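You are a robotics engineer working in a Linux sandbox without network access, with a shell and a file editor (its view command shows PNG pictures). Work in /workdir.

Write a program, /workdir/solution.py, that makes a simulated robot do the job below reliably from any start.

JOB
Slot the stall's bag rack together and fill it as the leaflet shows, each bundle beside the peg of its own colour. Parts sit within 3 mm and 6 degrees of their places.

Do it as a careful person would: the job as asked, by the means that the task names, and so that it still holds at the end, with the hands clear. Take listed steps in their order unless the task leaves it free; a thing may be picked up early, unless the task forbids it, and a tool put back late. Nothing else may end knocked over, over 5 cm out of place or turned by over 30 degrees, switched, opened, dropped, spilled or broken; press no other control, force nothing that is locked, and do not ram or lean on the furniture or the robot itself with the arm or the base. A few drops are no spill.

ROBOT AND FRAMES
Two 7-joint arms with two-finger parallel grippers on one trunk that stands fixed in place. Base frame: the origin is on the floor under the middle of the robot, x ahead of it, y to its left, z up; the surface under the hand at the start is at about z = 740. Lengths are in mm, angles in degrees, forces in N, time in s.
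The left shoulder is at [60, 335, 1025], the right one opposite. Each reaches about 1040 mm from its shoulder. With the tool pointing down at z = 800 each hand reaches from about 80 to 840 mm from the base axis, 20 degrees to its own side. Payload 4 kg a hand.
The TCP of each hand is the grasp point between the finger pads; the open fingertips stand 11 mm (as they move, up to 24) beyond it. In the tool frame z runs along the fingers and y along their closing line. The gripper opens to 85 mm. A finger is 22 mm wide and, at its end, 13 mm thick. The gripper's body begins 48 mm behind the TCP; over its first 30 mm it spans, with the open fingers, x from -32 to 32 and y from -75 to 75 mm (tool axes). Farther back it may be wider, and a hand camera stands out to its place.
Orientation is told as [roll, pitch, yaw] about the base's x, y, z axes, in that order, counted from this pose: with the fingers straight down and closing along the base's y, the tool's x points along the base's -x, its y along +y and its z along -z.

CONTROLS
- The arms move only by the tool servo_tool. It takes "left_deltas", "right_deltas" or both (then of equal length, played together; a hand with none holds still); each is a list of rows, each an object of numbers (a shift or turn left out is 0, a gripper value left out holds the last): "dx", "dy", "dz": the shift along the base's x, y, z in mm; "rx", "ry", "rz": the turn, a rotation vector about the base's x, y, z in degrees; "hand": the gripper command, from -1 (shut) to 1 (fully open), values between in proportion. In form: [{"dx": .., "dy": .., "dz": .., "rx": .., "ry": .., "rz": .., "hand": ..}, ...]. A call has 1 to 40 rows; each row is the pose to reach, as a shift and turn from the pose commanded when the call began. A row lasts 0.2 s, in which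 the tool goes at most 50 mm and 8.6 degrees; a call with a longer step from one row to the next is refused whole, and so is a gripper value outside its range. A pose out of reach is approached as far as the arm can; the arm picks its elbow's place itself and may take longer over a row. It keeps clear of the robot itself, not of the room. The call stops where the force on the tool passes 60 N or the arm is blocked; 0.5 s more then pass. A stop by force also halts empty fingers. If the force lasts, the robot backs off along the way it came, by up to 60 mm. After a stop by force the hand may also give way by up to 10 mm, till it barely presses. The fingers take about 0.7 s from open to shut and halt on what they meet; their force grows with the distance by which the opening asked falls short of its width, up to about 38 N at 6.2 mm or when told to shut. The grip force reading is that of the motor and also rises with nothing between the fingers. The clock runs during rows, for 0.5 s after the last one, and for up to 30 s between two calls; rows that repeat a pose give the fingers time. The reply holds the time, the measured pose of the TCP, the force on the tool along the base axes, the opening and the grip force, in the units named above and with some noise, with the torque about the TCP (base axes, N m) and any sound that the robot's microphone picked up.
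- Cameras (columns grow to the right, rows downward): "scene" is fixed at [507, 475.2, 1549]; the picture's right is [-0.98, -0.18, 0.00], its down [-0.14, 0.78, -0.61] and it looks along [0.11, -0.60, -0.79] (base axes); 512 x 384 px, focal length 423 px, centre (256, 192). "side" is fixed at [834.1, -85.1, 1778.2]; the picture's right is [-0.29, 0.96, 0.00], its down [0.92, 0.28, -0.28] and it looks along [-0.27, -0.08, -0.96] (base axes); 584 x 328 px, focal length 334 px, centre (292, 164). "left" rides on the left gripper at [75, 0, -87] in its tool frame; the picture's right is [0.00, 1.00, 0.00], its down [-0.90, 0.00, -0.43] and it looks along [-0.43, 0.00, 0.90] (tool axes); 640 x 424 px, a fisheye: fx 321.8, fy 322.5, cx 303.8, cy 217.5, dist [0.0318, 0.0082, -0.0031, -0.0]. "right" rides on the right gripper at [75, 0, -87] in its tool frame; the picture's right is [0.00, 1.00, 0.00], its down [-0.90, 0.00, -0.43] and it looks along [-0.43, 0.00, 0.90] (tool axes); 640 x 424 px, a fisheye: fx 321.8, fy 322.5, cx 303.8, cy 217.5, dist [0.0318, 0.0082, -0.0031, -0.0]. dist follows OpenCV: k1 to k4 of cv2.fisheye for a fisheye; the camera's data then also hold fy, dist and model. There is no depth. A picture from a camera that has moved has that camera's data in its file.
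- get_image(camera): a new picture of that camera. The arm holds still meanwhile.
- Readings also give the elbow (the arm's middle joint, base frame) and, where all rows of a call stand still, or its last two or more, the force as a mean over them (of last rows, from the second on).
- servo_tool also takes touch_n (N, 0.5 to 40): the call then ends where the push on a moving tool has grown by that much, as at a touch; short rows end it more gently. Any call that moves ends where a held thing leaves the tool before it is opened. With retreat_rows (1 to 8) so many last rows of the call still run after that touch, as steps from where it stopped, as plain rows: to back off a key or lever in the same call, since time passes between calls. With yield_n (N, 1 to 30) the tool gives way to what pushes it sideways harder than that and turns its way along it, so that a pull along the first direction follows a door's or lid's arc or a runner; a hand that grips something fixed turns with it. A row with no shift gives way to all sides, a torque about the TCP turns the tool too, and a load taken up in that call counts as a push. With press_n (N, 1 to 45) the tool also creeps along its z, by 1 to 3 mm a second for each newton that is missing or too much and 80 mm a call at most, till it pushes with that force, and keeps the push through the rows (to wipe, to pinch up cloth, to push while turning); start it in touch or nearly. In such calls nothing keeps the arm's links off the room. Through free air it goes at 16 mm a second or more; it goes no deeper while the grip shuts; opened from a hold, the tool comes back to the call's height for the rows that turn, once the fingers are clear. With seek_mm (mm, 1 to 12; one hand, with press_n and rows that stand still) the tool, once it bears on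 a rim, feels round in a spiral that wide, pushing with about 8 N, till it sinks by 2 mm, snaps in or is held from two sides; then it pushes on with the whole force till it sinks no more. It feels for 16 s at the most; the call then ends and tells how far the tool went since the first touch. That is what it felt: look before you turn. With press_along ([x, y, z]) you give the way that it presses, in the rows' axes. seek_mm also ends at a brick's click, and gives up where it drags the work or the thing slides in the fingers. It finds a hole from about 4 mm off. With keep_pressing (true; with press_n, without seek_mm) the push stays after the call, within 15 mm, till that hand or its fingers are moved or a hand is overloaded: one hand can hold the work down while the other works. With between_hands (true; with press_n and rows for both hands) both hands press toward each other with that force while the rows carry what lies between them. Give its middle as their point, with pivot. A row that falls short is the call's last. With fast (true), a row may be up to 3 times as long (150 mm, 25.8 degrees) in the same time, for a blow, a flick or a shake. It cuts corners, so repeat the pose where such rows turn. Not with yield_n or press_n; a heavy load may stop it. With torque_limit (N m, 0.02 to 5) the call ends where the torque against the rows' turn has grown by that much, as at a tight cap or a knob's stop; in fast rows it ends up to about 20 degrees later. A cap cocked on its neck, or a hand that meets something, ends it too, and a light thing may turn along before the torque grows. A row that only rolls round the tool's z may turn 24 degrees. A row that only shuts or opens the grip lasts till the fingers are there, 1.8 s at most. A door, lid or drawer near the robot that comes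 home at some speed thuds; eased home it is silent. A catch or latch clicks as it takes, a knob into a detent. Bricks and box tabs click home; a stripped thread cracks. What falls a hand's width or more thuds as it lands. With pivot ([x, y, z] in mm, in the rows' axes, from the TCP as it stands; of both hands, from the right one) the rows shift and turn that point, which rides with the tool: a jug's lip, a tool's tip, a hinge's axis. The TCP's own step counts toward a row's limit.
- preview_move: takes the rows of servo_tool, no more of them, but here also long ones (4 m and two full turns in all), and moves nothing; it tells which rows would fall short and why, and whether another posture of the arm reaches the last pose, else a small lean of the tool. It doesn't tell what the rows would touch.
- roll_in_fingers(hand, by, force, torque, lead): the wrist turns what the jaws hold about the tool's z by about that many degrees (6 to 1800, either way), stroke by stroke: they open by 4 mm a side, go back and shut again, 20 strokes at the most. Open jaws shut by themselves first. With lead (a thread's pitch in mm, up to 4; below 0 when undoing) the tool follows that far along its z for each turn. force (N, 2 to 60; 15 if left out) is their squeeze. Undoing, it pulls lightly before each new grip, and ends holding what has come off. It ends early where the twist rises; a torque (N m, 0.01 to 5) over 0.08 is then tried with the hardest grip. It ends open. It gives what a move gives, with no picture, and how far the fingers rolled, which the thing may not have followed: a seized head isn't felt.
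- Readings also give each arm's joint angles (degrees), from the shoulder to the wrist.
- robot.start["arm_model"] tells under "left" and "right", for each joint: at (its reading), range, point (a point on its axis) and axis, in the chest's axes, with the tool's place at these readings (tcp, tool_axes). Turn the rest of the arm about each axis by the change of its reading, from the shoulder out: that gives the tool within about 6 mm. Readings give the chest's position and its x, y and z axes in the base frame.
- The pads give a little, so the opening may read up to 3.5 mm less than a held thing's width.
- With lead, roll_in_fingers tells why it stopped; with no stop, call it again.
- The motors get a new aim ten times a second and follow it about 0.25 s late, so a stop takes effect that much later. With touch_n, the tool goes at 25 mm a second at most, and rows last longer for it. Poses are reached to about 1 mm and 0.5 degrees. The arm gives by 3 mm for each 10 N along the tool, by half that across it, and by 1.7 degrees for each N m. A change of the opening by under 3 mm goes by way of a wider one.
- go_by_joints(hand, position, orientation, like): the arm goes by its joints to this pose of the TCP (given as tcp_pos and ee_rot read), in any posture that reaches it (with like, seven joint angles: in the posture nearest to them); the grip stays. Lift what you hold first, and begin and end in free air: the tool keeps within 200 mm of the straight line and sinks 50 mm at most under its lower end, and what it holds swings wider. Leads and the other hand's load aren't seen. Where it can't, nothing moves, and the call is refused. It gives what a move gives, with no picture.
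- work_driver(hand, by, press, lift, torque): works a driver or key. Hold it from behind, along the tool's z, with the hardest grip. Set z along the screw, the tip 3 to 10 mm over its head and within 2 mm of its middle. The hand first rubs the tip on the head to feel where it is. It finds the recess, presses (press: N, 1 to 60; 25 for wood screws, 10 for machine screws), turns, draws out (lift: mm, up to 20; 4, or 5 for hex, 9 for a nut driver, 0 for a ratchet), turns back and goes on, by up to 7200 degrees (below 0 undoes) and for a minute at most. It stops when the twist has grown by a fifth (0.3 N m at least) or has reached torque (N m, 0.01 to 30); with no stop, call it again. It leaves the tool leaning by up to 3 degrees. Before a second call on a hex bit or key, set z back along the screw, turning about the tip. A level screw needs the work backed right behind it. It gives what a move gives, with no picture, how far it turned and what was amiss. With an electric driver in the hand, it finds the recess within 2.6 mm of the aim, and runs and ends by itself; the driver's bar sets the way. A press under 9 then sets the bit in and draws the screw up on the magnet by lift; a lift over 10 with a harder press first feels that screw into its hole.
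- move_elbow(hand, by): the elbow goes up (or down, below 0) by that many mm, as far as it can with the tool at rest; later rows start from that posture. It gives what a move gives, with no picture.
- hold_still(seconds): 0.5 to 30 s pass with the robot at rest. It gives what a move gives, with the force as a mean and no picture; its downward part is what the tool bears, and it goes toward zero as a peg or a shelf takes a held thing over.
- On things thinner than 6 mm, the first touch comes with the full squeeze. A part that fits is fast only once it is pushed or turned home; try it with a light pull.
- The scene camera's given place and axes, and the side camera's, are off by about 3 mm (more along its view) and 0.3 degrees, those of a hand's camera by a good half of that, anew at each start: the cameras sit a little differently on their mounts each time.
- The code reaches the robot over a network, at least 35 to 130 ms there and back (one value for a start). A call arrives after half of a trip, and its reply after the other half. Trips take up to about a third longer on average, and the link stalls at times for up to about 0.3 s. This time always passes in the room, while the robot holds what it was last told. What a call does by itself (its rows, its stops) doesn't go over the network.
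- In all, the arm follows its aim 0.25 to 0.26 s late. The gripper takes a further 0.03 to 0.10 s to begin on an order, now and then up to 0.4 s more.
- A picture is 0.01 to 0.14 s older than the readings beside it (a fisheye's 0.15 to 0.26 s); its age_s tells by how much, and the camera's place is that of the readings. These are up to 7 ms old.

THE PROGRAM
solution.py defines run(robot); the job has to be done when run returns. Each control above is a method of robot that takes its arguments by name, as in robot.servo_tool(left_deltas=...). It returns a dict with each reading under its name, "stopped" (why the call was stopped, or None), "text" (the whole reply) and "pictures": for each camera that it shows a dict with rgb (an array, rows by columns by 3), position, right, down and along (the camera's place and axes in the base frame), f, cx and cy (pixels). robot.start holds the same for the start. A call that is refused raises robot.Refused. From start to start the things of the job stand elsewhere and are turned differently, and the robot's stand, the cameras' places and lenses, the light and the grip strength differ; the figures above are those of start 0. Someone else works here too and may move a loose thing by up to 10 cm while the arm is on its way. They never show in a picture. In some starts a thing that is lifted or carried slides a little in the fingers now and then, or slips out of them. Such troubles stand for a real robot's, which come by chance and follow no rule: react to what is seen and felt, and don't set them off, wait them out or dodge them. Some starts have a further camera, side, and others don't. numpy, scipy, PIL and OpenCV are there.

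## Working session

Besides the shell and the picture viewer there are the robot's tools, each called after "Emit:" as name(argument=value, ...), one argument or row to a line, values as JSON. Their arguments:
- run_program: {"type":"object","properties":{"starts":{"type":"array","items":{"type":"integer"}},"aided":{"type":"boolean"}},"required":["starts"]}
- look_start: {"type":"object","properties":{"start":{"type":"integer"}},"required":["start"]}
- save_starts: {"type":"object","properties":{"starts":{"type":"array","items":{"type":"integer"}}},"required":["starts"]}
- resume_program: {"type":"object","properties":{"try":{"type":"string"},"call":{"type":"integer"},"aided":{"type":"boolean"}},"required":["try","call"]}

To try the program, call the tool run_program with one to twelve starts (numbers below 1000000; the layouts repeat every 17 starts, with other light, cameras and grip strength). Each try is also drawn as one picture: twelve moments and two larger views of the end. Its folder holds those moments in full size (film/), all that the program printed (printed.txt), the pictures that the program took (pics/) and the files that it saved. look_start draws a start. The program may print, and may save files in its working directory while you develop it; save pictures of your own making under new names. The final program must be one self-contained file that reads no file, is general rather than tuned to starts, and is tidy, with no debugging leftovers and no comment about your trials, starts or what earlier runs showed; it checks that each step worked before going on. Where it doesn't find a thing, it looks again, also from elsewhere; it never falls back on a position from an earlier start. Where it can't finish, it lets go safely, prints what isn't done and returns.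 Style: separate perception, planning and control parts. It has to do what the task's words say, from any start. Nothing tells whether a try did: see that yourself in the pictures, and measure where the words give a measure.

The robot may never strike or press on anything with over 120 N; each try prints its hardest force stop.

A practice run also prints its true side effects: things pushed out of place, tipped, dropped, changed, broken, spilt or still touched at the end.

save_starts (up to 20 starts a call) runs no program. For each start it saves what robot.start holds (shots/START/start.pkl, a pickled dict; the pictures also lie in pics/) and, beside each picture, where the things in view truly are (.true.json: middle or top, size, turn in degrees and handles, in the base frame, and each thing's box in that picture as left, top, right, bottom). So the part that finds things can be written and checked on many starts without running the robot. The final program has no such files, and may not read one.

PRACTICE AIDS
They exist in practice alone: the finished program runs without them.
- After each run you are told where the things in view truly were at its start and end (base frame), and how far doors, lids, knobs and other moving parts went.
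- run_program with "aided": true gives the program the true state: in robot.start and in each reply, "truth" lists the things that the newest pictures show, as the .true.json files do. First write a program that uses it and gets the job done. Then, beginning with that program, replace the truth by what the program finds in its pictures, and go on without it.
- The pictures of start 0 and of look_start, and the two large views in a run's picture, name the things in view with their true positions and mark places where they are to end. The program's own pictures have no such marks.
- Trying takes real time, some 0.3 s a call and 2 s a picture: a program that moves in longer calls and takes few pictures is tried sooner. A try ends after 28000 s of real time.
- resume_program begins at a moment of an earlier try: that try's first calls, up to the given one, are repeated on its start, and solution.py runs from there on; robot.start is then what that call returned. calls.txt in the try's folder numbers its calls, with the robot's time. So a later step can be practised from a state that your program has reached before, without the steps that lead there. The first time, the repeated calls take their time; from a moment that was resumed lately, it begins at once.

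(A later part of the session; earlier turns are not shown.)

```bash
cd /workdir; wc -l src/*.py; cat src/00_head.py src/55_plan.py
```

```text
    17 src/00_head.py
   155 src/10_geom.py
   196 src/20_shapes.py
   218 src/30_vision.py
   281 src/35_find.py
   139 src/37_fallen.py
   146 src/40_scene.py
   218 src/45_observe.py
   107 src/50_reach.py
   497 src/55_plan.py
   143 src/60_control.py
   370 src/70_job.py
  2487 total
"""Assemble the stall's bag rack as its leaflet shows, and fill it.

The leaflet's steps: two slotted sides into the base's grooves, five cross walls onto them, four pegs into
the base, two posts, the sign into the posts, and each bundle beside the peg of its colour.

Lengths are in mm and angles in degrees; a pose is a 4 x 4 matrix in the robot's base frame.
"""
import copy
import itertools
from dataclasses import dataclass
from functools import cached_property

import cv2
import numpy as np
from scipy import ndimage
from scipy.spatial.transform import Rotation



def route(arm, start, goal, body, obstacles, other_arm, spin):
    """A way up, across and down that keeps the body (boxes in the tool frame) clear, as three legs."""
    ends = np.array([start, goal])
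    clear_ends, apart = body.gaps(ends, obstacles), min(40.0, arm.gaps(ends[:1], body, other_arm)[0] - 5)
    reach = length(body.corners()[:, :2]).max()
    best, best_slack = None, -4.0
    for height in np.arange(min(start[2, 3], goal[2, 3]), 1140, 15.0):
        a, b = (shift(z=max(height - end[2, 3], 0)) @ end for end in ends)
        across = arm.between(a, b, np.linspace(0, 1, 41), spin)
        legs = [arm.pulled_in(leg) for leg in (line(start, a, 8), across, line(b, goal, 8))]
        path = np.concatenate(legs)
        needed = np.full(len(path), 24.0)
        for end, clear in zip(ends, clear_ends):
            strayed = length(place_of(path - end)[:, :2]) + reach * length(path[:, :3, 0] - end[:3, 0])
            needed = np.minimum(needed, clear - 1 + 0.4 * strayed)
        slack = (body.gaps(path, obstacles) - needed).min()
        if (slack > best_slack and arm.margin(path[8:-8], strict=False).min() > 0
                and arm.gaps(path, body, other_arm).min() > apart):
            best, best_slack = legs, slack
            if slack >= 0:
                break
    return best


def eyes_round(target, away, slopes):
    """Points on rings above a target, at some angles from the vertical."""
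    return np.array([apply(level(*target, azimuth) @ turn(Y, slope), away * Z)
                     for slope in slopes for azimuth in range(0, 360, 20)])


def poses_seeing(eye, target):
    """Tool poses that put the hand's camera at an eye point, with the target in view and clear of the fingers."""
    toward = swing(-Z, target - eye)
    turns = (Rotation.from_rotvec(np.repeat([[0.0], [0.35], [0.7], [1.0]], 18, 0) * toward, degrees=True)
             * Rotation.from_rotvec(np.tile(np.arange(0, 360, 20), 4)[:, None] * Z, degrees=True))
    poses = np.tile(np.eye(4), (len(turns), 1, 1))
    poses[:, :3, :3] = turns.as_matrix() @ DOWN[:3, :3]
    poses[:, :3, 3] = eye - poses[:, :3, :3] @ place_of(CAMERA_MOUNT)
    return poses[in_view(poses, target)]


def in_view(tools, target):
    cameras = tools @ CAMERA_MOUNT
    right, down, along = np.einsum('ni,nij->jn', target - place_of(cameras), cameras[:, :3, :3])
    return (abs(right) < 0.5 * along) & (down > -0.42 * along) & (down < 0.03 * along)


def insight(shape, pose, eye, blockers, freedoms):
    """How firmly the edges that an eye sees pin down some of a thing's six freedoms (an information matrix)."""
    lines = shape.edges(apply(inv(pose), eye))
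    lines = lines[~blockers.hide(eye, apply(pose, lines[:, :3]))]
    sight = lines[:, :3] - apply(inv(pose), eye)
    normals = np.cross(unit(sight), lines[:, 3:]) * (300 / length(sight))[:, None]
    rows = np.c_[normals, np.cross(lines[:, :3], normals) / shape.size.max() * 2][:, freedoms]
    return rows.T @ rows


# ======================================================================================================
# Planning: grasps and moves
# ======================================================================================================

def pinch(x, z, tilt=0.0, yaw=0.0, skew=0.0):
    """The tool's axes at a point of a part; with no turns it comes from above and closes along the part's y."""
    return shift(x, 0, z) @ turn(Z, yaw) @ turn(X, skew) @ turn(Y, tilt) @ DOWN


def usual(grasp):
    """Whether a grasp is from above, square and near the middle, as it takes to press a part home."""
    x, _, z = apply(grasp, PAD_DEPTH * Z)
    return grasp[2, 2] < -0.55 and abs(grasp[2, 1]) < 0.07 and abs(x) < 50 and z > 0


class Grasps:
    """Ways to hold a kind of part at one width, as tool poses in its frame, and the turns that leave it the same.

    Each choice is a pinch, how far the fingertips go beyond it, and a cost.
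    """

    def __init__(self, width, openings, play, choices, turns=(0, 180)):
        self.width, self.openings, self.play = width, openings, play
        self.poses = np.array([pose @ shift(z=bite - finger_reach(width)) for pose, bite, _ in choices])
        self.costs = np.array([cost for _, _, cost in choices], float)
        self.symmetries = np.array([turn(Z, degrees) for degrees in turns])

    def only(self, pose, width):
        """The one grasp by which a part is held."""
        held = copy.copy(self)
        held.poses, held.costs, held.width = pose[None], np.zeros(1), width
        return held


def plate_grasps(shape, offsets):
    """Grasps on the top edge, best near the first offset, where the camera also sees the plate's end."""
    thickness, top = shape.size[1], shape.size[2] / 2
    return Grasps(thickness, (22.0, 30.0), 10.0,
                  [(pinch(x, top - depth, tilt), 12, 0.04 * abs(x - offsets[0]) + abs(tilt - 2) / 12 + (24 - depth) / 3)
                   for x in offsets for depth in (24, 14, 12, 9, 6) for tilt in (0, -10, 10, -20, 20, -30, 30, -40, 40, 50)])


GRASPS = {
    SIDE: plate_grasps(SIDE, (-24, 0, 24)),
    WALL: plate_grasps(WALL, (-22, 0, 22)),
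    SIGN: plate_grasps(SIGN, (-20, 0, 20, 40)),
    POST: Grasps(16.0, (28.0, 36.0), 10.0,
                 [(pinch(0, z, tilt, yaw), 12, 0.07 * abs(tilt) + (z - 44) / 3)
                  for z in (44, 54) for yaw in (0, 90) for tilt in range(-40, 51, 10)]),
    BUNDLE: Grasps(34.0, (41.0, 46.0, 54.0, 68.0), 6.0,
                   [(pinch(x, 57.5 - depth, tilt), 6, 0.06 * abs(x) + 0.08 * abs(tilt) + 0.75 * (28 - depth))
                    for x in (0, -20, 20, -40, 40) for tilt in (0, -12, 12, -24, 24, 36) for depth in (16, 22, 28)]),
    PEG: Grasps(19.0, (26.0, 32.0), 7.0,
                [(pinch(side * x, z, side * tilt), bite, cost) for side in (1, -1) for x, z, tilt, bite, cost in (
                    (0, 4, 0, 10, 0), (0, 4, 6, 10, 0), (0, 4, 10, 9, 0.2), (0, 3, 15, 8, 0.5), (4.5, 4, 0, 10, 0.7),
                    (4.5, 4, 5, 10, 0.7), (5.5, 5, -2.5, 9, 1.5), (0, 1, 30, 4, 2), (0, -0.4, 45, 1, 3),
                    (0, 2.4, 60, 3.5, 3), (0, 3, 75, 5.5, 2), (0, 0, 90, 8, 1), (0, 5, 90, 8, 2), (0, -5, 90, 8, 2),
                    (0, -3, 105, 5.5, 2), (0, -2.4, 120, 3.5, 3), (0, 0.4, 135, 1, 3))], range(0, 360, 15))}


def all_round(width, openings, choices):
    """Grasps on a box, repeated on its opposite sides."""
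    flips = [np.eye(4), *(turn(axis, 180) for axis in (X, Y, Z))]
    return Grasps(width, openings, 10.0, [(flip @ pose, bite, cost) for flip in flips for pose, bite, cost in choices], (0,))


def edge_grasps(shape, openings, depths, skews=(0,)):
    """Grasps across a flat thing's thickness, anywhere round its edge."""
    end, _, top = shape.size / 2
    spots = [(x, top, 0) for x in np.linspace(14 - end, end - 14, 9)] + [(end, z, 90) for z in (14 - top, 0, top - 14)]
    return all_round(shape.size[1], openings, [
        (shift(x, 0, z) @ turn(Y, side) @ pinch(0, 10 - depth, tilt, skew=skew), 10,
         0.03 * abs(x) + 0.05 * abs(tilt) + 0.3 * abs(skew) + 0.4 * (depths[0] - depth))
        for x, z, side in spots for depth in depths for tilt in (0, -25, 25, -50, 50) for skew in skews
        if not skew or (abs(x) < 40 and abs(tilt) < 30)])


def face_grasps(shape):
    """Grasps across a plate's height, for one that lies on its face; the shallow ones keep the fingers off the table."""
    _, thickness, height = shape.size
    return all_round(height, (height + 9, 84.0), [
        (turn(X, 90) @ pinch(x, thickness / 2, tilt), thickness + beyond - 11 * np.sin(np.radians(abs(tilt))),
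         4 + 0.03 * abs(x) + 0.25 * abs(tilt) - 0.5 * beyond)
        for x in (-76, -38, -20, 20, 38, 76) for tilt in (0, -12, 12, -24, 24) for beyond in (-1, 7)])


def post_grasps():
    """Grasps anywhere along a post; the shallow ones keep the fingers off the table that it lies on."""
    tilts = (0, 25, 45, 68, 90)
    bites = [(tilt, 12) for tilt in tilts]
    bites += [(tilt, (7 - 11 * np.cos(np.radians(tilt))) / np.sin(np.radians(tilt))) for tilt in tilts[2:]]
    return all_round(16.0, (26.0, 36.0), [(pinch(0, z, side * tilt, yaw), bite, 0.02 * z + 0.3 * (12 - bite))
                                          for tilt, bite in bites for side in (1, -1) for z in (58, 44, 30, 10)
                                          for yaw in (0, 90)])


# Grasps for parts that have fallen, or that the usual ones do not reach.
RESCUES = {shape: [edge_grasps(shape, (16.0, 24.0), (22, 13)), face_grasps(shape)] for shape in (SIDE, WALL, SIGN)}
RESCUES |= {BUNDLE: [edge_grasps(BUNDLE, (41.0, 46.0, 54.0, 68.0), (28, 18), (0, -12, 12, -21, 21))],
            POST: [post_grasps()], PEG: []}

# Poses in mid-air, above the rack, among which one is sought where both hands can hold a part.
MEETINGS = (np.array([level(x, 0, TABLE + z, yaw) @ turn(X, lean) for x in (440, 520, 600) for z in (260, 320)
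                      for yaw in (0, -25, 25, -50, 50) for lean in (0, -25, 25)])[:, None]
            @ np.array([turn(Y, roll) for roll in range(0, 360, 15)])).reshape(-1, 4, 4)
APPROACH, MEETING_APPROACH = 70.0, 130.0


def clearance_cost(gaps):
    return np.where(gaps > 0, 10 / np.maximum(gaps, 1.5) - 1 + 12 * np.maximum(1.5 - gaps, 0), np.inf)


@dataclass
class Option:
    """One end of a move: the part's pose as gripped (in the frame of its place), the opening and any drop."""
    local: np.ndarray
    opening: float
    drop: float


@dataclass
class Move:
    """A part's way to its next place; with no pick it is held already, with no target it is only taken up."""
    part: Part
    arm: Arm
    grasp: np.ndarray
    width: float
    cost: float
    pick: Option = None
    target: Place = None
    put: Option = None
    offer: np.ndarray = None          # the other hand's pose, if the part is taken from it


def cheapest(moves):
    return min((move for move in moves if np.isfinite(move.cost)), key=lambda move: move.cost, default=None)


def cost_of(chain):
    return sum(move.cost + 12 for move in chain) if chain else np.inf


class Planner:
    """Chooses hands, grasps and stops on the way for the scene as it is known."""

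    def __init__(self, scene, arms):
        self.scene, self.arms = scene, arms
        self.failures = {(part, arm): [] for part in scene.parts for arm in arms}

    def failed(self, move):
        self.failures[move.part, move.arm].append(move)

    def wear(self, part, arm, grasps):
        """The grasps' costs, raised near those that have failed, so that the next try is made another way."""
        changes = [grasps.poses - move.grasp for move in self.failures[part, arm]]
        return grasps.costs + sum(4 * np.exp(-(length(place_of(change)) / 25) ** 2 - (length(change[:, :3, 2]) / 0.4) ** 2)
                                  for change in changes)

    def variants(self, part, place, picking):
        """The part's poses in the grip at a place, with their costs and drops.

        The closing fingers can tip a plate within its slot, and a bundle can be let go a little above its seat, where
        the fingers have no room to go down with it.
        """
        shape, local = part.shape, place.local
        if picking and place.frame == 'stand':
            pivot = shift(z=7 - shape.size[2] / 2)
            foot = level(*place_of(local @ pivot), yaw_of(local))
            return [(foot @ turn(X, lean) @ inv(pivot), abs(lean), 0.0) for lean in (0, -2.5, 2.5, -4.5, 4.5)]
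        drops = np.arange(9.0, 40.0, 3.0) if shape is BUNDLE and place.depth and not picking else []
        return [(local, 0.0, 0.0)] + [(local, 1 + 0.5 * drop, drop) for drop in drops]

    def options(self, part, place, arm, picking, ignored=(), grasps=None):
        """For each of some grasps, the cost of its best use at a place (or infinity), and that use."""
        grasps, frame = grasps or GRASPS[part.shape], self.scene.frames[place.frame]
        rescue = grasps in RESCUES[part.shape]
        variants = [(pose @ turned, cost, drop) for turned in grasps.symmetries
                    for pose, cost, drop in ([(place.local, 0.0, 0.0)] if rescue else self.variants(part, place, picking))]
        tools = np.array([shift(z=drop) @ frame @ local for local, _, drop in variants])[:, None] @ grasps.poses
        margins = np.minimum(arm.margin(tools), arm.margin(shift(z=place.depth + 12) @ tools))
        if rescue:
            margins = np.minimum(margins, arm.margin(tools @ shift(z=-APPROACH)))
        margins[arm.margin(arm.pulled_in(shift(z=place.depth + 60) @ tools), strict=False) < 0] = 0
        costs = (np.array([cost for _, cost, _ in variants])[:, None] + 0.08 * np.maximum(45 - margins, 0)
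                 + 0.03 * np.maximum(angle(tools[..., :3, 2], -Z) - 45, 0) + 0.01 * np.maximum(-arm.sign * tools[..., 1, 3], 0))
        flattest = 0.1 if rescue else -0.94 if place.snug and not picking else -0.3
        costs[(margins < 1) | (tools[..., 2, 2] > flattest)] = np.inf
        others = self.scene.obstacles([part, *ignored]).near(place_of(self.scene.pose(place)), 420)
        live = np.isfinite(costs)
        costs[live] += clearance_cost(gripper_boxes(grasps.width).gaps(tools[live], others, 10.0))
        live = np.isfinite(costs)
        itself = part.shape.boxes.at(self.scene.pose(place)) if picking and part.shape is not PEG else Boxes()
        widths = np.array(grasps.openings if picking else [grasps.width + grasps.play])
        gaps = np.array([np.minimum(gripper_boxes(width, APPROACH * rescue).gaps(tools[live], others + itself, 10.0),
                                    (width - grasps.width) / 2 if picking else 10.0) for width in widths])
        openings = np.zeros(costs.shape)
        openings[live] = widths[gaps.argmax(0)]
        costs[live] += clearance_cost(gaps.max(0))
        best = costs.argmin(0)
        return costs.min(0), [Option(variants[v][0], openings[v, g], variants[v][2]) for g, v in enumerate(best)]

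    def moves(self, part, stops, ignored=()):
        """The cheapest chain of moves that takes a part to one of the last stops, by way of the earlier ones.

        The stops are given as lists of places; the search takes in one more list at a time, from the last.
< truncated lines 296-305 >
...nd = []
            for arm in self.arms:
                pick_costs, picks = at(source, arm, True)
                if np.isfinite(pick_costs).any():
                    put_costs, puts = at(target, arm, False)
                    costs = pick_costs + put_costs + self.wear(part, arm, grasps)
                    g = costs.argmin()
                    found.append(Move(part, arm, grasps.poses[g], grasps.width, costs[g], picks[g], target, puts[g]))
            return cheapest(found)

        def best_chain(source, onward):
            return min(([move, *rest] for target, rest in onward if (move := hop(source, target))),
                       key=cost_of, default=None)

        if part.place.awry or not any(np.isfinite(at(part.place, arm, True)[0]).any() for arm in self.arms):
            return self.rescue(part, ignored)
        onward = [(place, []) for place in stops[-1]]
        for places in stops[-2::-1]:
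            if (chain := best_chain(part.place, onward)) and cost_of(chain) < 45:
                return chain
            onward += [(place, chain) for place in places if (chain := best_chain(place, onward))]
        return best_chain(part.place, onward) or self.rescue(part, ignored)

    def rescue(self, part, ignored):
        """A chain that takes a part up by any grasp from which there is a way on."""
        found = []
        for grasps, arm in itertools.product(RESCUES[part.shape], self.arms):
            costs, picks = self.options(part, part.place, arm, True, ignored, grasps)
            costs += self.wear(part, arm, grasps) + [0 if usual(pose) else 6 for pose in grasps.poses]
            found += [Move(part, arm, grasps.poses[g], grasps.width, costs[g], picks[g])
                      for g in np.flatnonzero(np.isfinite(costs))]
        stops, best = self.stops_for(part) if found else [], None
        for move in sorted(found, key=lambda move: move.cost)[:60]:
            if best and best[1].cost < 45 and move.cost > best[0].cost + 3:
                break
            if onward := self.onward(part, move.arm, move.grasp, move.width, stops=stops):
                onward.cost += 50 * (part.shape is not BUNDLE and part in self.scene.due() and onward.target.frame != 'rack')
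                best = min(best, [move, onward], key=cost_of)
        return best

    def onward(self, part, arm, grasp, width, regrip=False, stops=None):
        """Where a held part can go: to its seat, to a stop, or to either of them by way of the other hand."""
        held = GRASPS[part.shape].only(grasp, width)
        seats = [[seat] for seat in self.seats(part)] if part in self.scene.due() else []
        stops = (stops or self.stops_for(part))[::-1]
        to_seat, to_stop = (self.set_down, seats), (self.set_down, stops)
        by_hand = (self.hand_over, seats + stops)
        if regrip or not (part.shape is PEG or usual(grasp)):
            ways = [to_stop, by_hand, to_seat] if regrip or part.shape is BUNDLE else [by_hand, to_stop, to_seat]
        else:
            ways = [to_seat, to_stop, by_hand] if part.shape is BUNDLE else [to_seat, (self.hand_over, seats), to_stop, by_hand]
        return next((move for way, choices in ways for places in choices if (move := way(part, arm, held, places))), None)

    def set_down(self, part, arm, held, places):
        """The best move of a held part to one of some places, but for those where that has failed twice."""
        failed = [move.target for move in self.failures[part, arm] if move.target and not move.pick]
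        found = [(*self.options(part, place, arm, False, grasps=held), place) for place in places
                 if sum(distance(place.local, target.local) < 1 for target in failed) < 2]
        return cheapest(Move(part, arm, held.poses[0], held.width, costs[0], None, place, puts[0])
                        for costs, puts, place in found)

    def hand_over(self, part, giver, held, places):
        """The other arm's move that takes a held part over in mid-air and brings it to one of some places."""
        taker, grasps = self.arms[giver is self.arms[0]], GRASPS[part.shape]
        if part.shape is PEG or not places:
            return None
        opening = grasps.openings[-1]
        giving = (gripper_boxes(held.width) + gripper_boxes(held.width + held.play, APPROACH)).at(held.poses[0])
        tools = (grasps.symmetries[:, None] @ grasps.poses).reshape(-1, 4, 4)
        gaps = np.minimum(gripper_boxes(opening, MEETING_APPROACH).gaps(tools, giving, 30.0),
                          gripper_boxes(opening).gaps(tools @ shift(z=-MEETING_APPROACH), giving, 80.0) - 40)
        found = [self.options(part, place, taker, False) for place in places]
        put_costs = np.array([costs for costs, _ in found])
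        costs = clearance_cost((gaps - 5) / 2.5) + np.tile(put_costs.min(0) + self.wear(part, taker, grasps), 2)
        for index in np.argsort(costs)[:8]:
            if np.isfinite(costs[index]) and (pose := self.meeting(giver, held.poses[0], taker, tools[index])) is not None:
                turned, g = divmod(index, len(grasps.poses))
                best = put_costs[:, g].argmin()
                return Move(part, taker, grasps.poses[g], grasps.width, costs[index] + 25,
                            Option(pose @ grasps.symmetries[turned], opening, 0.0), places[best], found[best][1][g],
                            pose @ held.poses[0])
        return None

    def meeting(self, giver, giving, taker, taking):
        """A pose for a part in mid-air at which both arms reach their grasps on it; None if there is none."""
        across = apply(giving, -giver.hand * Z) - apply(taking, -taker.hand * Z)
        poses = MEETINGS @ turn(swing(giver.sign * across, Y)) @ shift(*-place_of(giving + taking) / 2)
        merits = np.min([arm.margin(poses @ grasp @ shift(z=-back)) for arm, grasp in ((giver, giving), (taker, taking))
                         for back in (0, MEETING_APPROACH)], 0)
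        merits = np.where(merits > 12, np.minimum(merits, 70), -np.inf)
        merits -= 40 * np.maximum((poses @ giving)[:, 2, 2], (poses @ taking)[:, 2, 2])
        body = gripper_boxes(85, APPROACH).at(giving) + gripper_boxes(85, MEETING_APPROACH).at(taking)
        best = np.argsort(-merits)[:200]
        best = best[np.isfinite(merits[best]) & (body.gaps(poses[best], self.scene.obstacles(), 60.0) > 45)]
        return poses[best[0]] if len(best) and length(across) > 230 else None

    def free_places(self, part, yaws):
        """For each arm and yaw, the two nearest places on the bare table that have room round them."""
        scene = self.scene
        points, room = scene.table
        here = place_of(scene.pose(part.place) if part.place else scene.frames['rack'])
        obstacles = scene.boxes([part])
        if part.shape is BUNDLE:
            busy = [PEG.boxes.at(scene.pose(peg.place)) for peg in scene.all(PEG) if peg.place]
            busy += [scene.FIXTURES[name].boxes.at(scene.frames[name]) for name in ('rack', 'stand')]
            obstacles += sum(busy, Boxes()).grown(65)
        rest = shift(z=PEG.RADIUS) @ turn(Y, 90) if part.shape is PEG else shift(z=part.shape.size[2] / 2)
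        spots = points[(room > 30) & (points[:, :2] % 10 == 0).all(1)]
        spots = spots[np.argsort(length(spots - here))]
        found = []
        for yaw, arm in itertools.product(yaws, self.arms):
            poses = np.tile(level(0, 0, 0, yaw) @ rest, (len(spots), 1, 1))
            poses[:, :3, 3] += spots
            above = np.tile(turn(Z, 180) @ DOWN, (len(spots), 1, 1))
            above[:, :3, 3] = spots + 140 * Z
            poses = poses[arm.margin(above) > 0]
            corners = apply(poses, part.shape.boxes.corners())[..., :2]
            cells = np.clip(np.round((corners - points[0, :2]) / 5), 0, (points[-1, :2] - points[0, :2]) / 5).astype(int)
            poses = poses[room.reshape(-1, int(np.ptp(points[:, 0]) / 5) + 1)[cells[..., 1], cells[..., 0]].min(1) > 12]
            poses = poses[part.shape.boxes.gaps(poses, obstacles, 80.0) > (70 if part.shape is PEG else 28)]
            for _ in range(2):
                found += [Place('table', pose) for pose in poses[:1]]
                poses = poses[(length(place_of(poses)[:, None] - place_of(poses[:1])) > 70).all(1)]
        return found

    def stops_for(self, part):
        """Where a part can be set down to be gripped anew, as lists in the order in which it would pass them."""
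        scene = self.scene
        bare = not any(other.seat or scene.on_rack(other) for other in scene.parts if other is not part)
        if part.shape is PEG:
            on_base = [Place('rack', level(0, y, PEG.RADIUS, yaw) @ turn(Y, 90))
                       for yaw in range(0, 360, 90) for y in (-50, 30)]
            in_sockets = [Place('rack', shift(x, POST_Y, PEG.HALF), SOCKET_DEPTH) for x in (-POST_X, POST_X)]
            in_bar = [Place('bar', shift(x, 0, PEG.HALF), SOCKET_DEPTH, True) for x in BAR_HOLES]
            return [on_base if bare else self.free_places(part, range(0, 360, 90)), scene.vacant(in_sockets),
                    scene.vacant(in_bar)]
        if part.shape is BUNDLE:
            on_base = [Place('rack', level(0, y, BUNDLE.size[2] / 2)) for y in (-50, 0)]
            return [on_base if bare else [], self.free_places(part, (0, 90))]
        if part.shape is POST:
            return [scene.vacant([Place('bar', post_in_bar(np.eye(4), x), SOCKET_DEPTH) for x in BAR_POSTS])]
        height = STAND_FLOOR + part.shape.size[2] / 2
        slots = STAND_SLOTS if part.shape is SIGN else STAND_SLOTS[1:-1]      # one of the end slots is narrower
        return [scene.vacant([Place('stand', shift(0, y, height), STAND.size[2] - STAND_FLOOR) for y in slots])]

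    def chain(self, part, stops):
        """The moves that bring a part to one of the last stops, led by any that clear bundles out of its way."""
        best = self.moves(part, stops)
        if cost_of(best) < 40 * len(best or ()):
            return best
        here = place_of(self.scene.pose(part.place))
        loose = [other for other in self.scene.all(BUNDLE) if other is not part and other.place and not other.seat
                 and BUNDLE.boxes.at(self.scene.pose(other.place)).distances(here[None]).min() < 110]
        aside = {other: self.moves(other, self.stops_for(other)) for other in loose}
        for count in (1, 2, 3):
            for blockers in itertools.combinations([other for other in loose if aside[other]], count):
                if rest := self.moves(part, stops, blockers):
                    best = min(best, [move for other in blockers for move in aside[other]] + rest, key=cost_of)
        return best

    def seats(self, part):
        """A part's open seats; the farthest is to be filled first, so as not to hide the others."""
        return sorted(self.scene.open_seats(part), key=lambda seat: -round(self.scene.pose(seat)[0, 3] / 30))

    def to_seat(self, part):
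        return self.chain(part, [*self.stops_for(part), self.seats(part)[:1]])

    def next_move(self):
        """What to do next, by the leaflet's order; None if there is no way on.

        Fallen things are first taken up and stray ones taken off the rack, and lying pegs are stood in the bar while
        the bare base still leaves room to turn them.
        """
        scene = self.scene
        loose = [part for part in scene.parts if part.place and not part.seat]
        todo = [part for part in loose if part in scene.due()]
        strays = [part for part in loose if part.place.awry or (part not in todo and scene.on_rack(part))]
        lying = [part for part in loose if part.shape is PEG and scene.pose(part.place)[2, 2] < 0.9
                 and not any(other.seat for other in scene.parts)]
        for parts in (strays, lying):
            if chain := min((self.chain(part, self.stops_for(part)) for part in parts), key=cost_of, default=None):
                return chain[0]
        todo = [part for part in todo if not part.place.awry]
        for parts in [[part for part in todo if scene.on_rack(part)], *([part] for part in todo if part.shape is BUNDLE), todo]:
            if chain := min(map(self.to_seat, parts), key=cost_of, default=None):
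                return chain[0]
        return None

    def lookouts(self, hands, eyes, spot):
        """Poses that see a spot from one of some eye points, best first, for hands given with their arms and poses."""
        obstacles = self.scene.obstacles() + Boxes.spanning((0, 1500, -1500, 1500, TABLE, TABLE + 150))
        target, found = np.r_[spot[:2], TABLE + 50], []
        for (hand, arm, present), eye in itertools.product(hands, eyes):
            poses = poses_seeing(eye, target)
            poses = poses[arm.margin(poses) > 15]
            poses = poses[gripper_boxes(85).gaps(poses, obstacles, 40.0) > 30]
            if len(poses):
                effort = (length(place_of(poses - present)) / 1500 + length((poses - present)[:, :3, 0]) / 8
                          + np.maximum(60 - arm.margin(poses), 0) / 200 - arm.sign * spot[1] / 500
                          + length(eye - eyes.mean(0)) / 300)
                found.append((effort.min(), hand, poses[effort.argmin()]))
        return [(hand, pose) for _, hand, pose in sorted(found, key=lambda entry: entry[0])]

    def watchposts(self, arm, present, part, pose, tool, working):
        """Poses from which an idle hand's camera adds most to the working hand's own view of a part, best first."""
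        blockers = self.scene.boxes([part]) + working
        target = place_of(pose) - 0.3 * part.shape.size[2] * Z
        freedoms = sliding_freedoms(inv(tool) @ pose)
        own = insight(part.shape, pose, place_of(tool @ CAMERA_MOUNT), blockers, freedoms) + 0.05 * np.eye(freedoms.sum())
        obstacles = self.scene.obstacles() + Boxes.spanning((0, 1500, -1500, 1500, TABLE, TABLE + 110))
        swept = sum((working.at(shift(z=z)) for z in (-110, -55, 15)), Boxes())
        body, found = gripper_boxes(85), []
        choices = [poses_seeing(eye, target) for eye in eyes_round(target, 320, (30, 45, 58))]
        for poses in [present[None][in_view(present[None], target)], *choices]:
            poses = poses[arm.margin(poses) > 20]
            poses = poses[body.gaps(poses, obstacles, 40.0) > 30]
            poses = poses[arm.gaps(poses, body, swept) > 50]
            if len(poses):
                seen = insight(part.shape, pose, place_of(poses[0] @ CAMERA_MOUNT), blockers, freedoms)
                effort = (length(place_of(poses - present)) / 1500 + length((poses - present)[:, :3, 0]) / 8
                          + np.maximum(60 - arm.margin(poses), 0) / 200)
                merit = np.log(np.linalg.eigvalsh(own + seen)[0]) - effort.min() + 0.3 * (effort.min() < 0.02)
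                found.append((merit, poses[effort.argmin()]))
        return [pose for _, pose in sorted(found, key=lambda entry: -entry[0])]
```

```bash
cd /workdir; cat src/60_control.py
```

```text
# ======================================================================================================
# Control
# ======================================================================================================

class Setback(Exception):
    """A step did not work out; the job plans anew."""


class Lost(Setback):
    """Something is not where it was thought to be; the job looks over the table before it plans anew."""


class Hand:
    """One hand: its readings, its camera, what it holds and its basic moves."""

    def __init__(self, robot, side):
        self.robot, self.side, self.readings = robot, side, robot.start
        self.arm = Arm(side, robot.start['arm_model'][side], np.array(robot.start['chest position']))
        self.mount = CAMERA_MOUNT
        self.other = None
        self.part = None
        self.grip = np.eye(4)         # the held part's pose in the tool frame
        self.span = 0.0               # the held part's width between the pads
        self.pose = self.measured()   # the tool's pose, as a blend of what was commanded and what was read
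        self.gain = 1.0               # the share of the last reading in that blend

    def reading(self, name):
        return np.array(self.readings[f'{self.side}_{name}'], float)

    def measured(self):
        roll, pitch, yaw = self.reading('ee_rot')
        return shift(*self.reading('tcp_pos')) @ turn(Z, yaw) @ turn(Y, pitch) @ turn(X, roll) @ DOWN

    @property
    def width(self):
        return float(self.reading('width'))

    @property
    def spin(self):
        return -self.arm.sign * self.reading('joint angles')[6]

    def holds(self, span, spare=np.inf):
        """Whether the opening fits something of this width between the pads."""
        return -min(3.5, 0.6 * span) < self.width - span < spare

    def take(self, part, grasp, span, pose):
        """Note that the pads have closed on a part, which they square up, from a pose in which it was last seen."""
        grip = inv(grasp)
        self.part, self.span = part, span
        self.grip = grip @ twist(sliding_freedoms(grip) * untwist(grasp @ inv(self.pose) @ pose))
        part.place, part.seat, part.held = None, None, True

    def load(self):
        """The held part in the tool frame."""
        return self.part.shape.boxes.at(self.grip) if self.part else Boxes()

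    def body(self, width=None):
        return gripper_boxes(width or self.width) + self.load()

    def boxes(self):
        """The room that the hand and its arm take up."""
        elbow, wrist = self.reading('elbow'), apply(self.pose, -self.arm.hand * Z)
        return (gripper_boxes(self.width).at(self.pose) + Boxes.bar(wrist, elbow, 45)
                + Boxes.bar(elbow, self.arm.shoulder, 50))

    def shot_of(self, picture):
        return Shot(picture, self.boxes().grown(1.0) + self.other.boxes(), self.pose @ self.mount)

    def look(self):
        return self.shot_of(self.robot.get_image(camera=self.side)['pictures'][self.side])

    def servo(self, poses, opening=None, **options):
        """Play poses as the rows of one call; tells whether the hand got to the last of them."""
        start, rows = self.pose, []
        for pose in poses:
            six = np.r_[place_of(pose) - place_of(start), untwist(pose @ inv(start))[3:]]
            rows.append(dict(zip(('dx', 'dy', 'dz', 'rx', 'ry', 'rz'), np.round(six, 3).tolist())))
            if opening is not None:
                rows[-1]['hand'] = float(np.clip(opening / 42.5 - 1, -1, 1))
        self.readings = self.other.readings = self.robot.servo_tool(**{f'{self.side}_deltas': rows}, **options)
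        missed = untwist(inv(poses[-1]) @ self.measured())
        if self.readings['stopped'] or length(missed[:3]) > 5: print('   servo', self.side, missed.round(1), self.reading('wrist_force'), (self.readings['stopped'] or '')[:90])  # DBG
        free = not self.readings['stopped'] and 'press_n' not in options
        arrived = free and length(missed[:3]) < 7 and length(missed[3:]) < 3
        doubt = self.gain + 0.05 + 1.7 * min(distance(start, poses[-1]) / 80, 1)
        self.gain = doubt / (doubt + 1) if arrived else 1.0
        self.pose = poses[-1] @ twist(self.gain * missed)
        return arrived

    @property
    def wound_up(self):
        """Whether the shoulder is turned the other way round, where its first joint soon runs out of range."""
        first, second = self.reading('joint angles')[:2]
        return abs(first) > 95 or second < -30

    def unwind(self):
        """Take the usual posture, with the tool back at its present pose."""
        self.readings = self.other.readings = self.robot.go_by_joints(
            hand=self.side, position=self.reading('tcp_pos').tolist(), orientation=self.reading('ee_rot').tolist(),
            like=[-15, 15, 0, 95, 0, 70, 0])
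        self.pose, self.gain = self.measured(), 1.0
        print('   unwound', self.side, self.reading('joint angles'), self.readings['stopped'])  # DBG

    def follow(self, legs, opening=None, mm=40.0, degrees=7.0, **options):
        """Follow finely sampled paths one after the other, coming to rest between them."""
        rows, last = [], self.pose
        for leg in legs:
            if distance(last, leg[-1]) > 0.05 or turned_between(np.array([last, *leg])).sum() > 0.05:
                rows += [*resample(np.array([last, *leg]), mm, degrees), leg[-1]]
                last = leg[-1]
        rows = np.array([*rows, last])
        turned = turned_between(np.array([self.pose, *rows])).cumsum()
        calls = np.maximum(np.arange(len(rows)) // 40, 0) if turned[-1] < 150 else (turned // 140).astype(int)
        parts = [piece for call in np.unique(calls)
                 for piece in np.array_split(rows[calls == call], (np.sum(calls == call) + 39) // 40)]
        return all(self.servo(piece, opening, **options) for piece in parts)

    def glide(self, goal, **options):
        """Go straight to a pose nearby."""
        return self.follow([self.arm.pulled_in(line(self.pose, goal))], **options)

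    def feel(self, goal, force, mm=5.0):
        """Go straight to a pose, gently, unless something pushes back with this force."""
        return self.glide(goal, mm=mm, degrees=2.0, touch_n=force)

    def rise(self, by, force=15.0):
        return self.feel(shift(z=by) @ self.pose, force)

    def advance(self, by, force=15.0, mm=5.0):
        """Go along the fingers, or back if by is negative."""
        return self.feel(self.pose @ shift(z=by), force, mm)

    def seek(self, radius):
        """Feel round on a rim for the way in, and push down."""
        self.servo([self.pose] * 3, press_n=11.0, press_along=[0, 0, -1], seek_mm=radius)

    def open(self, width):
        self.servo([self.pose] * 2, width)

    def shut(self):
        self.open(0.0)
```

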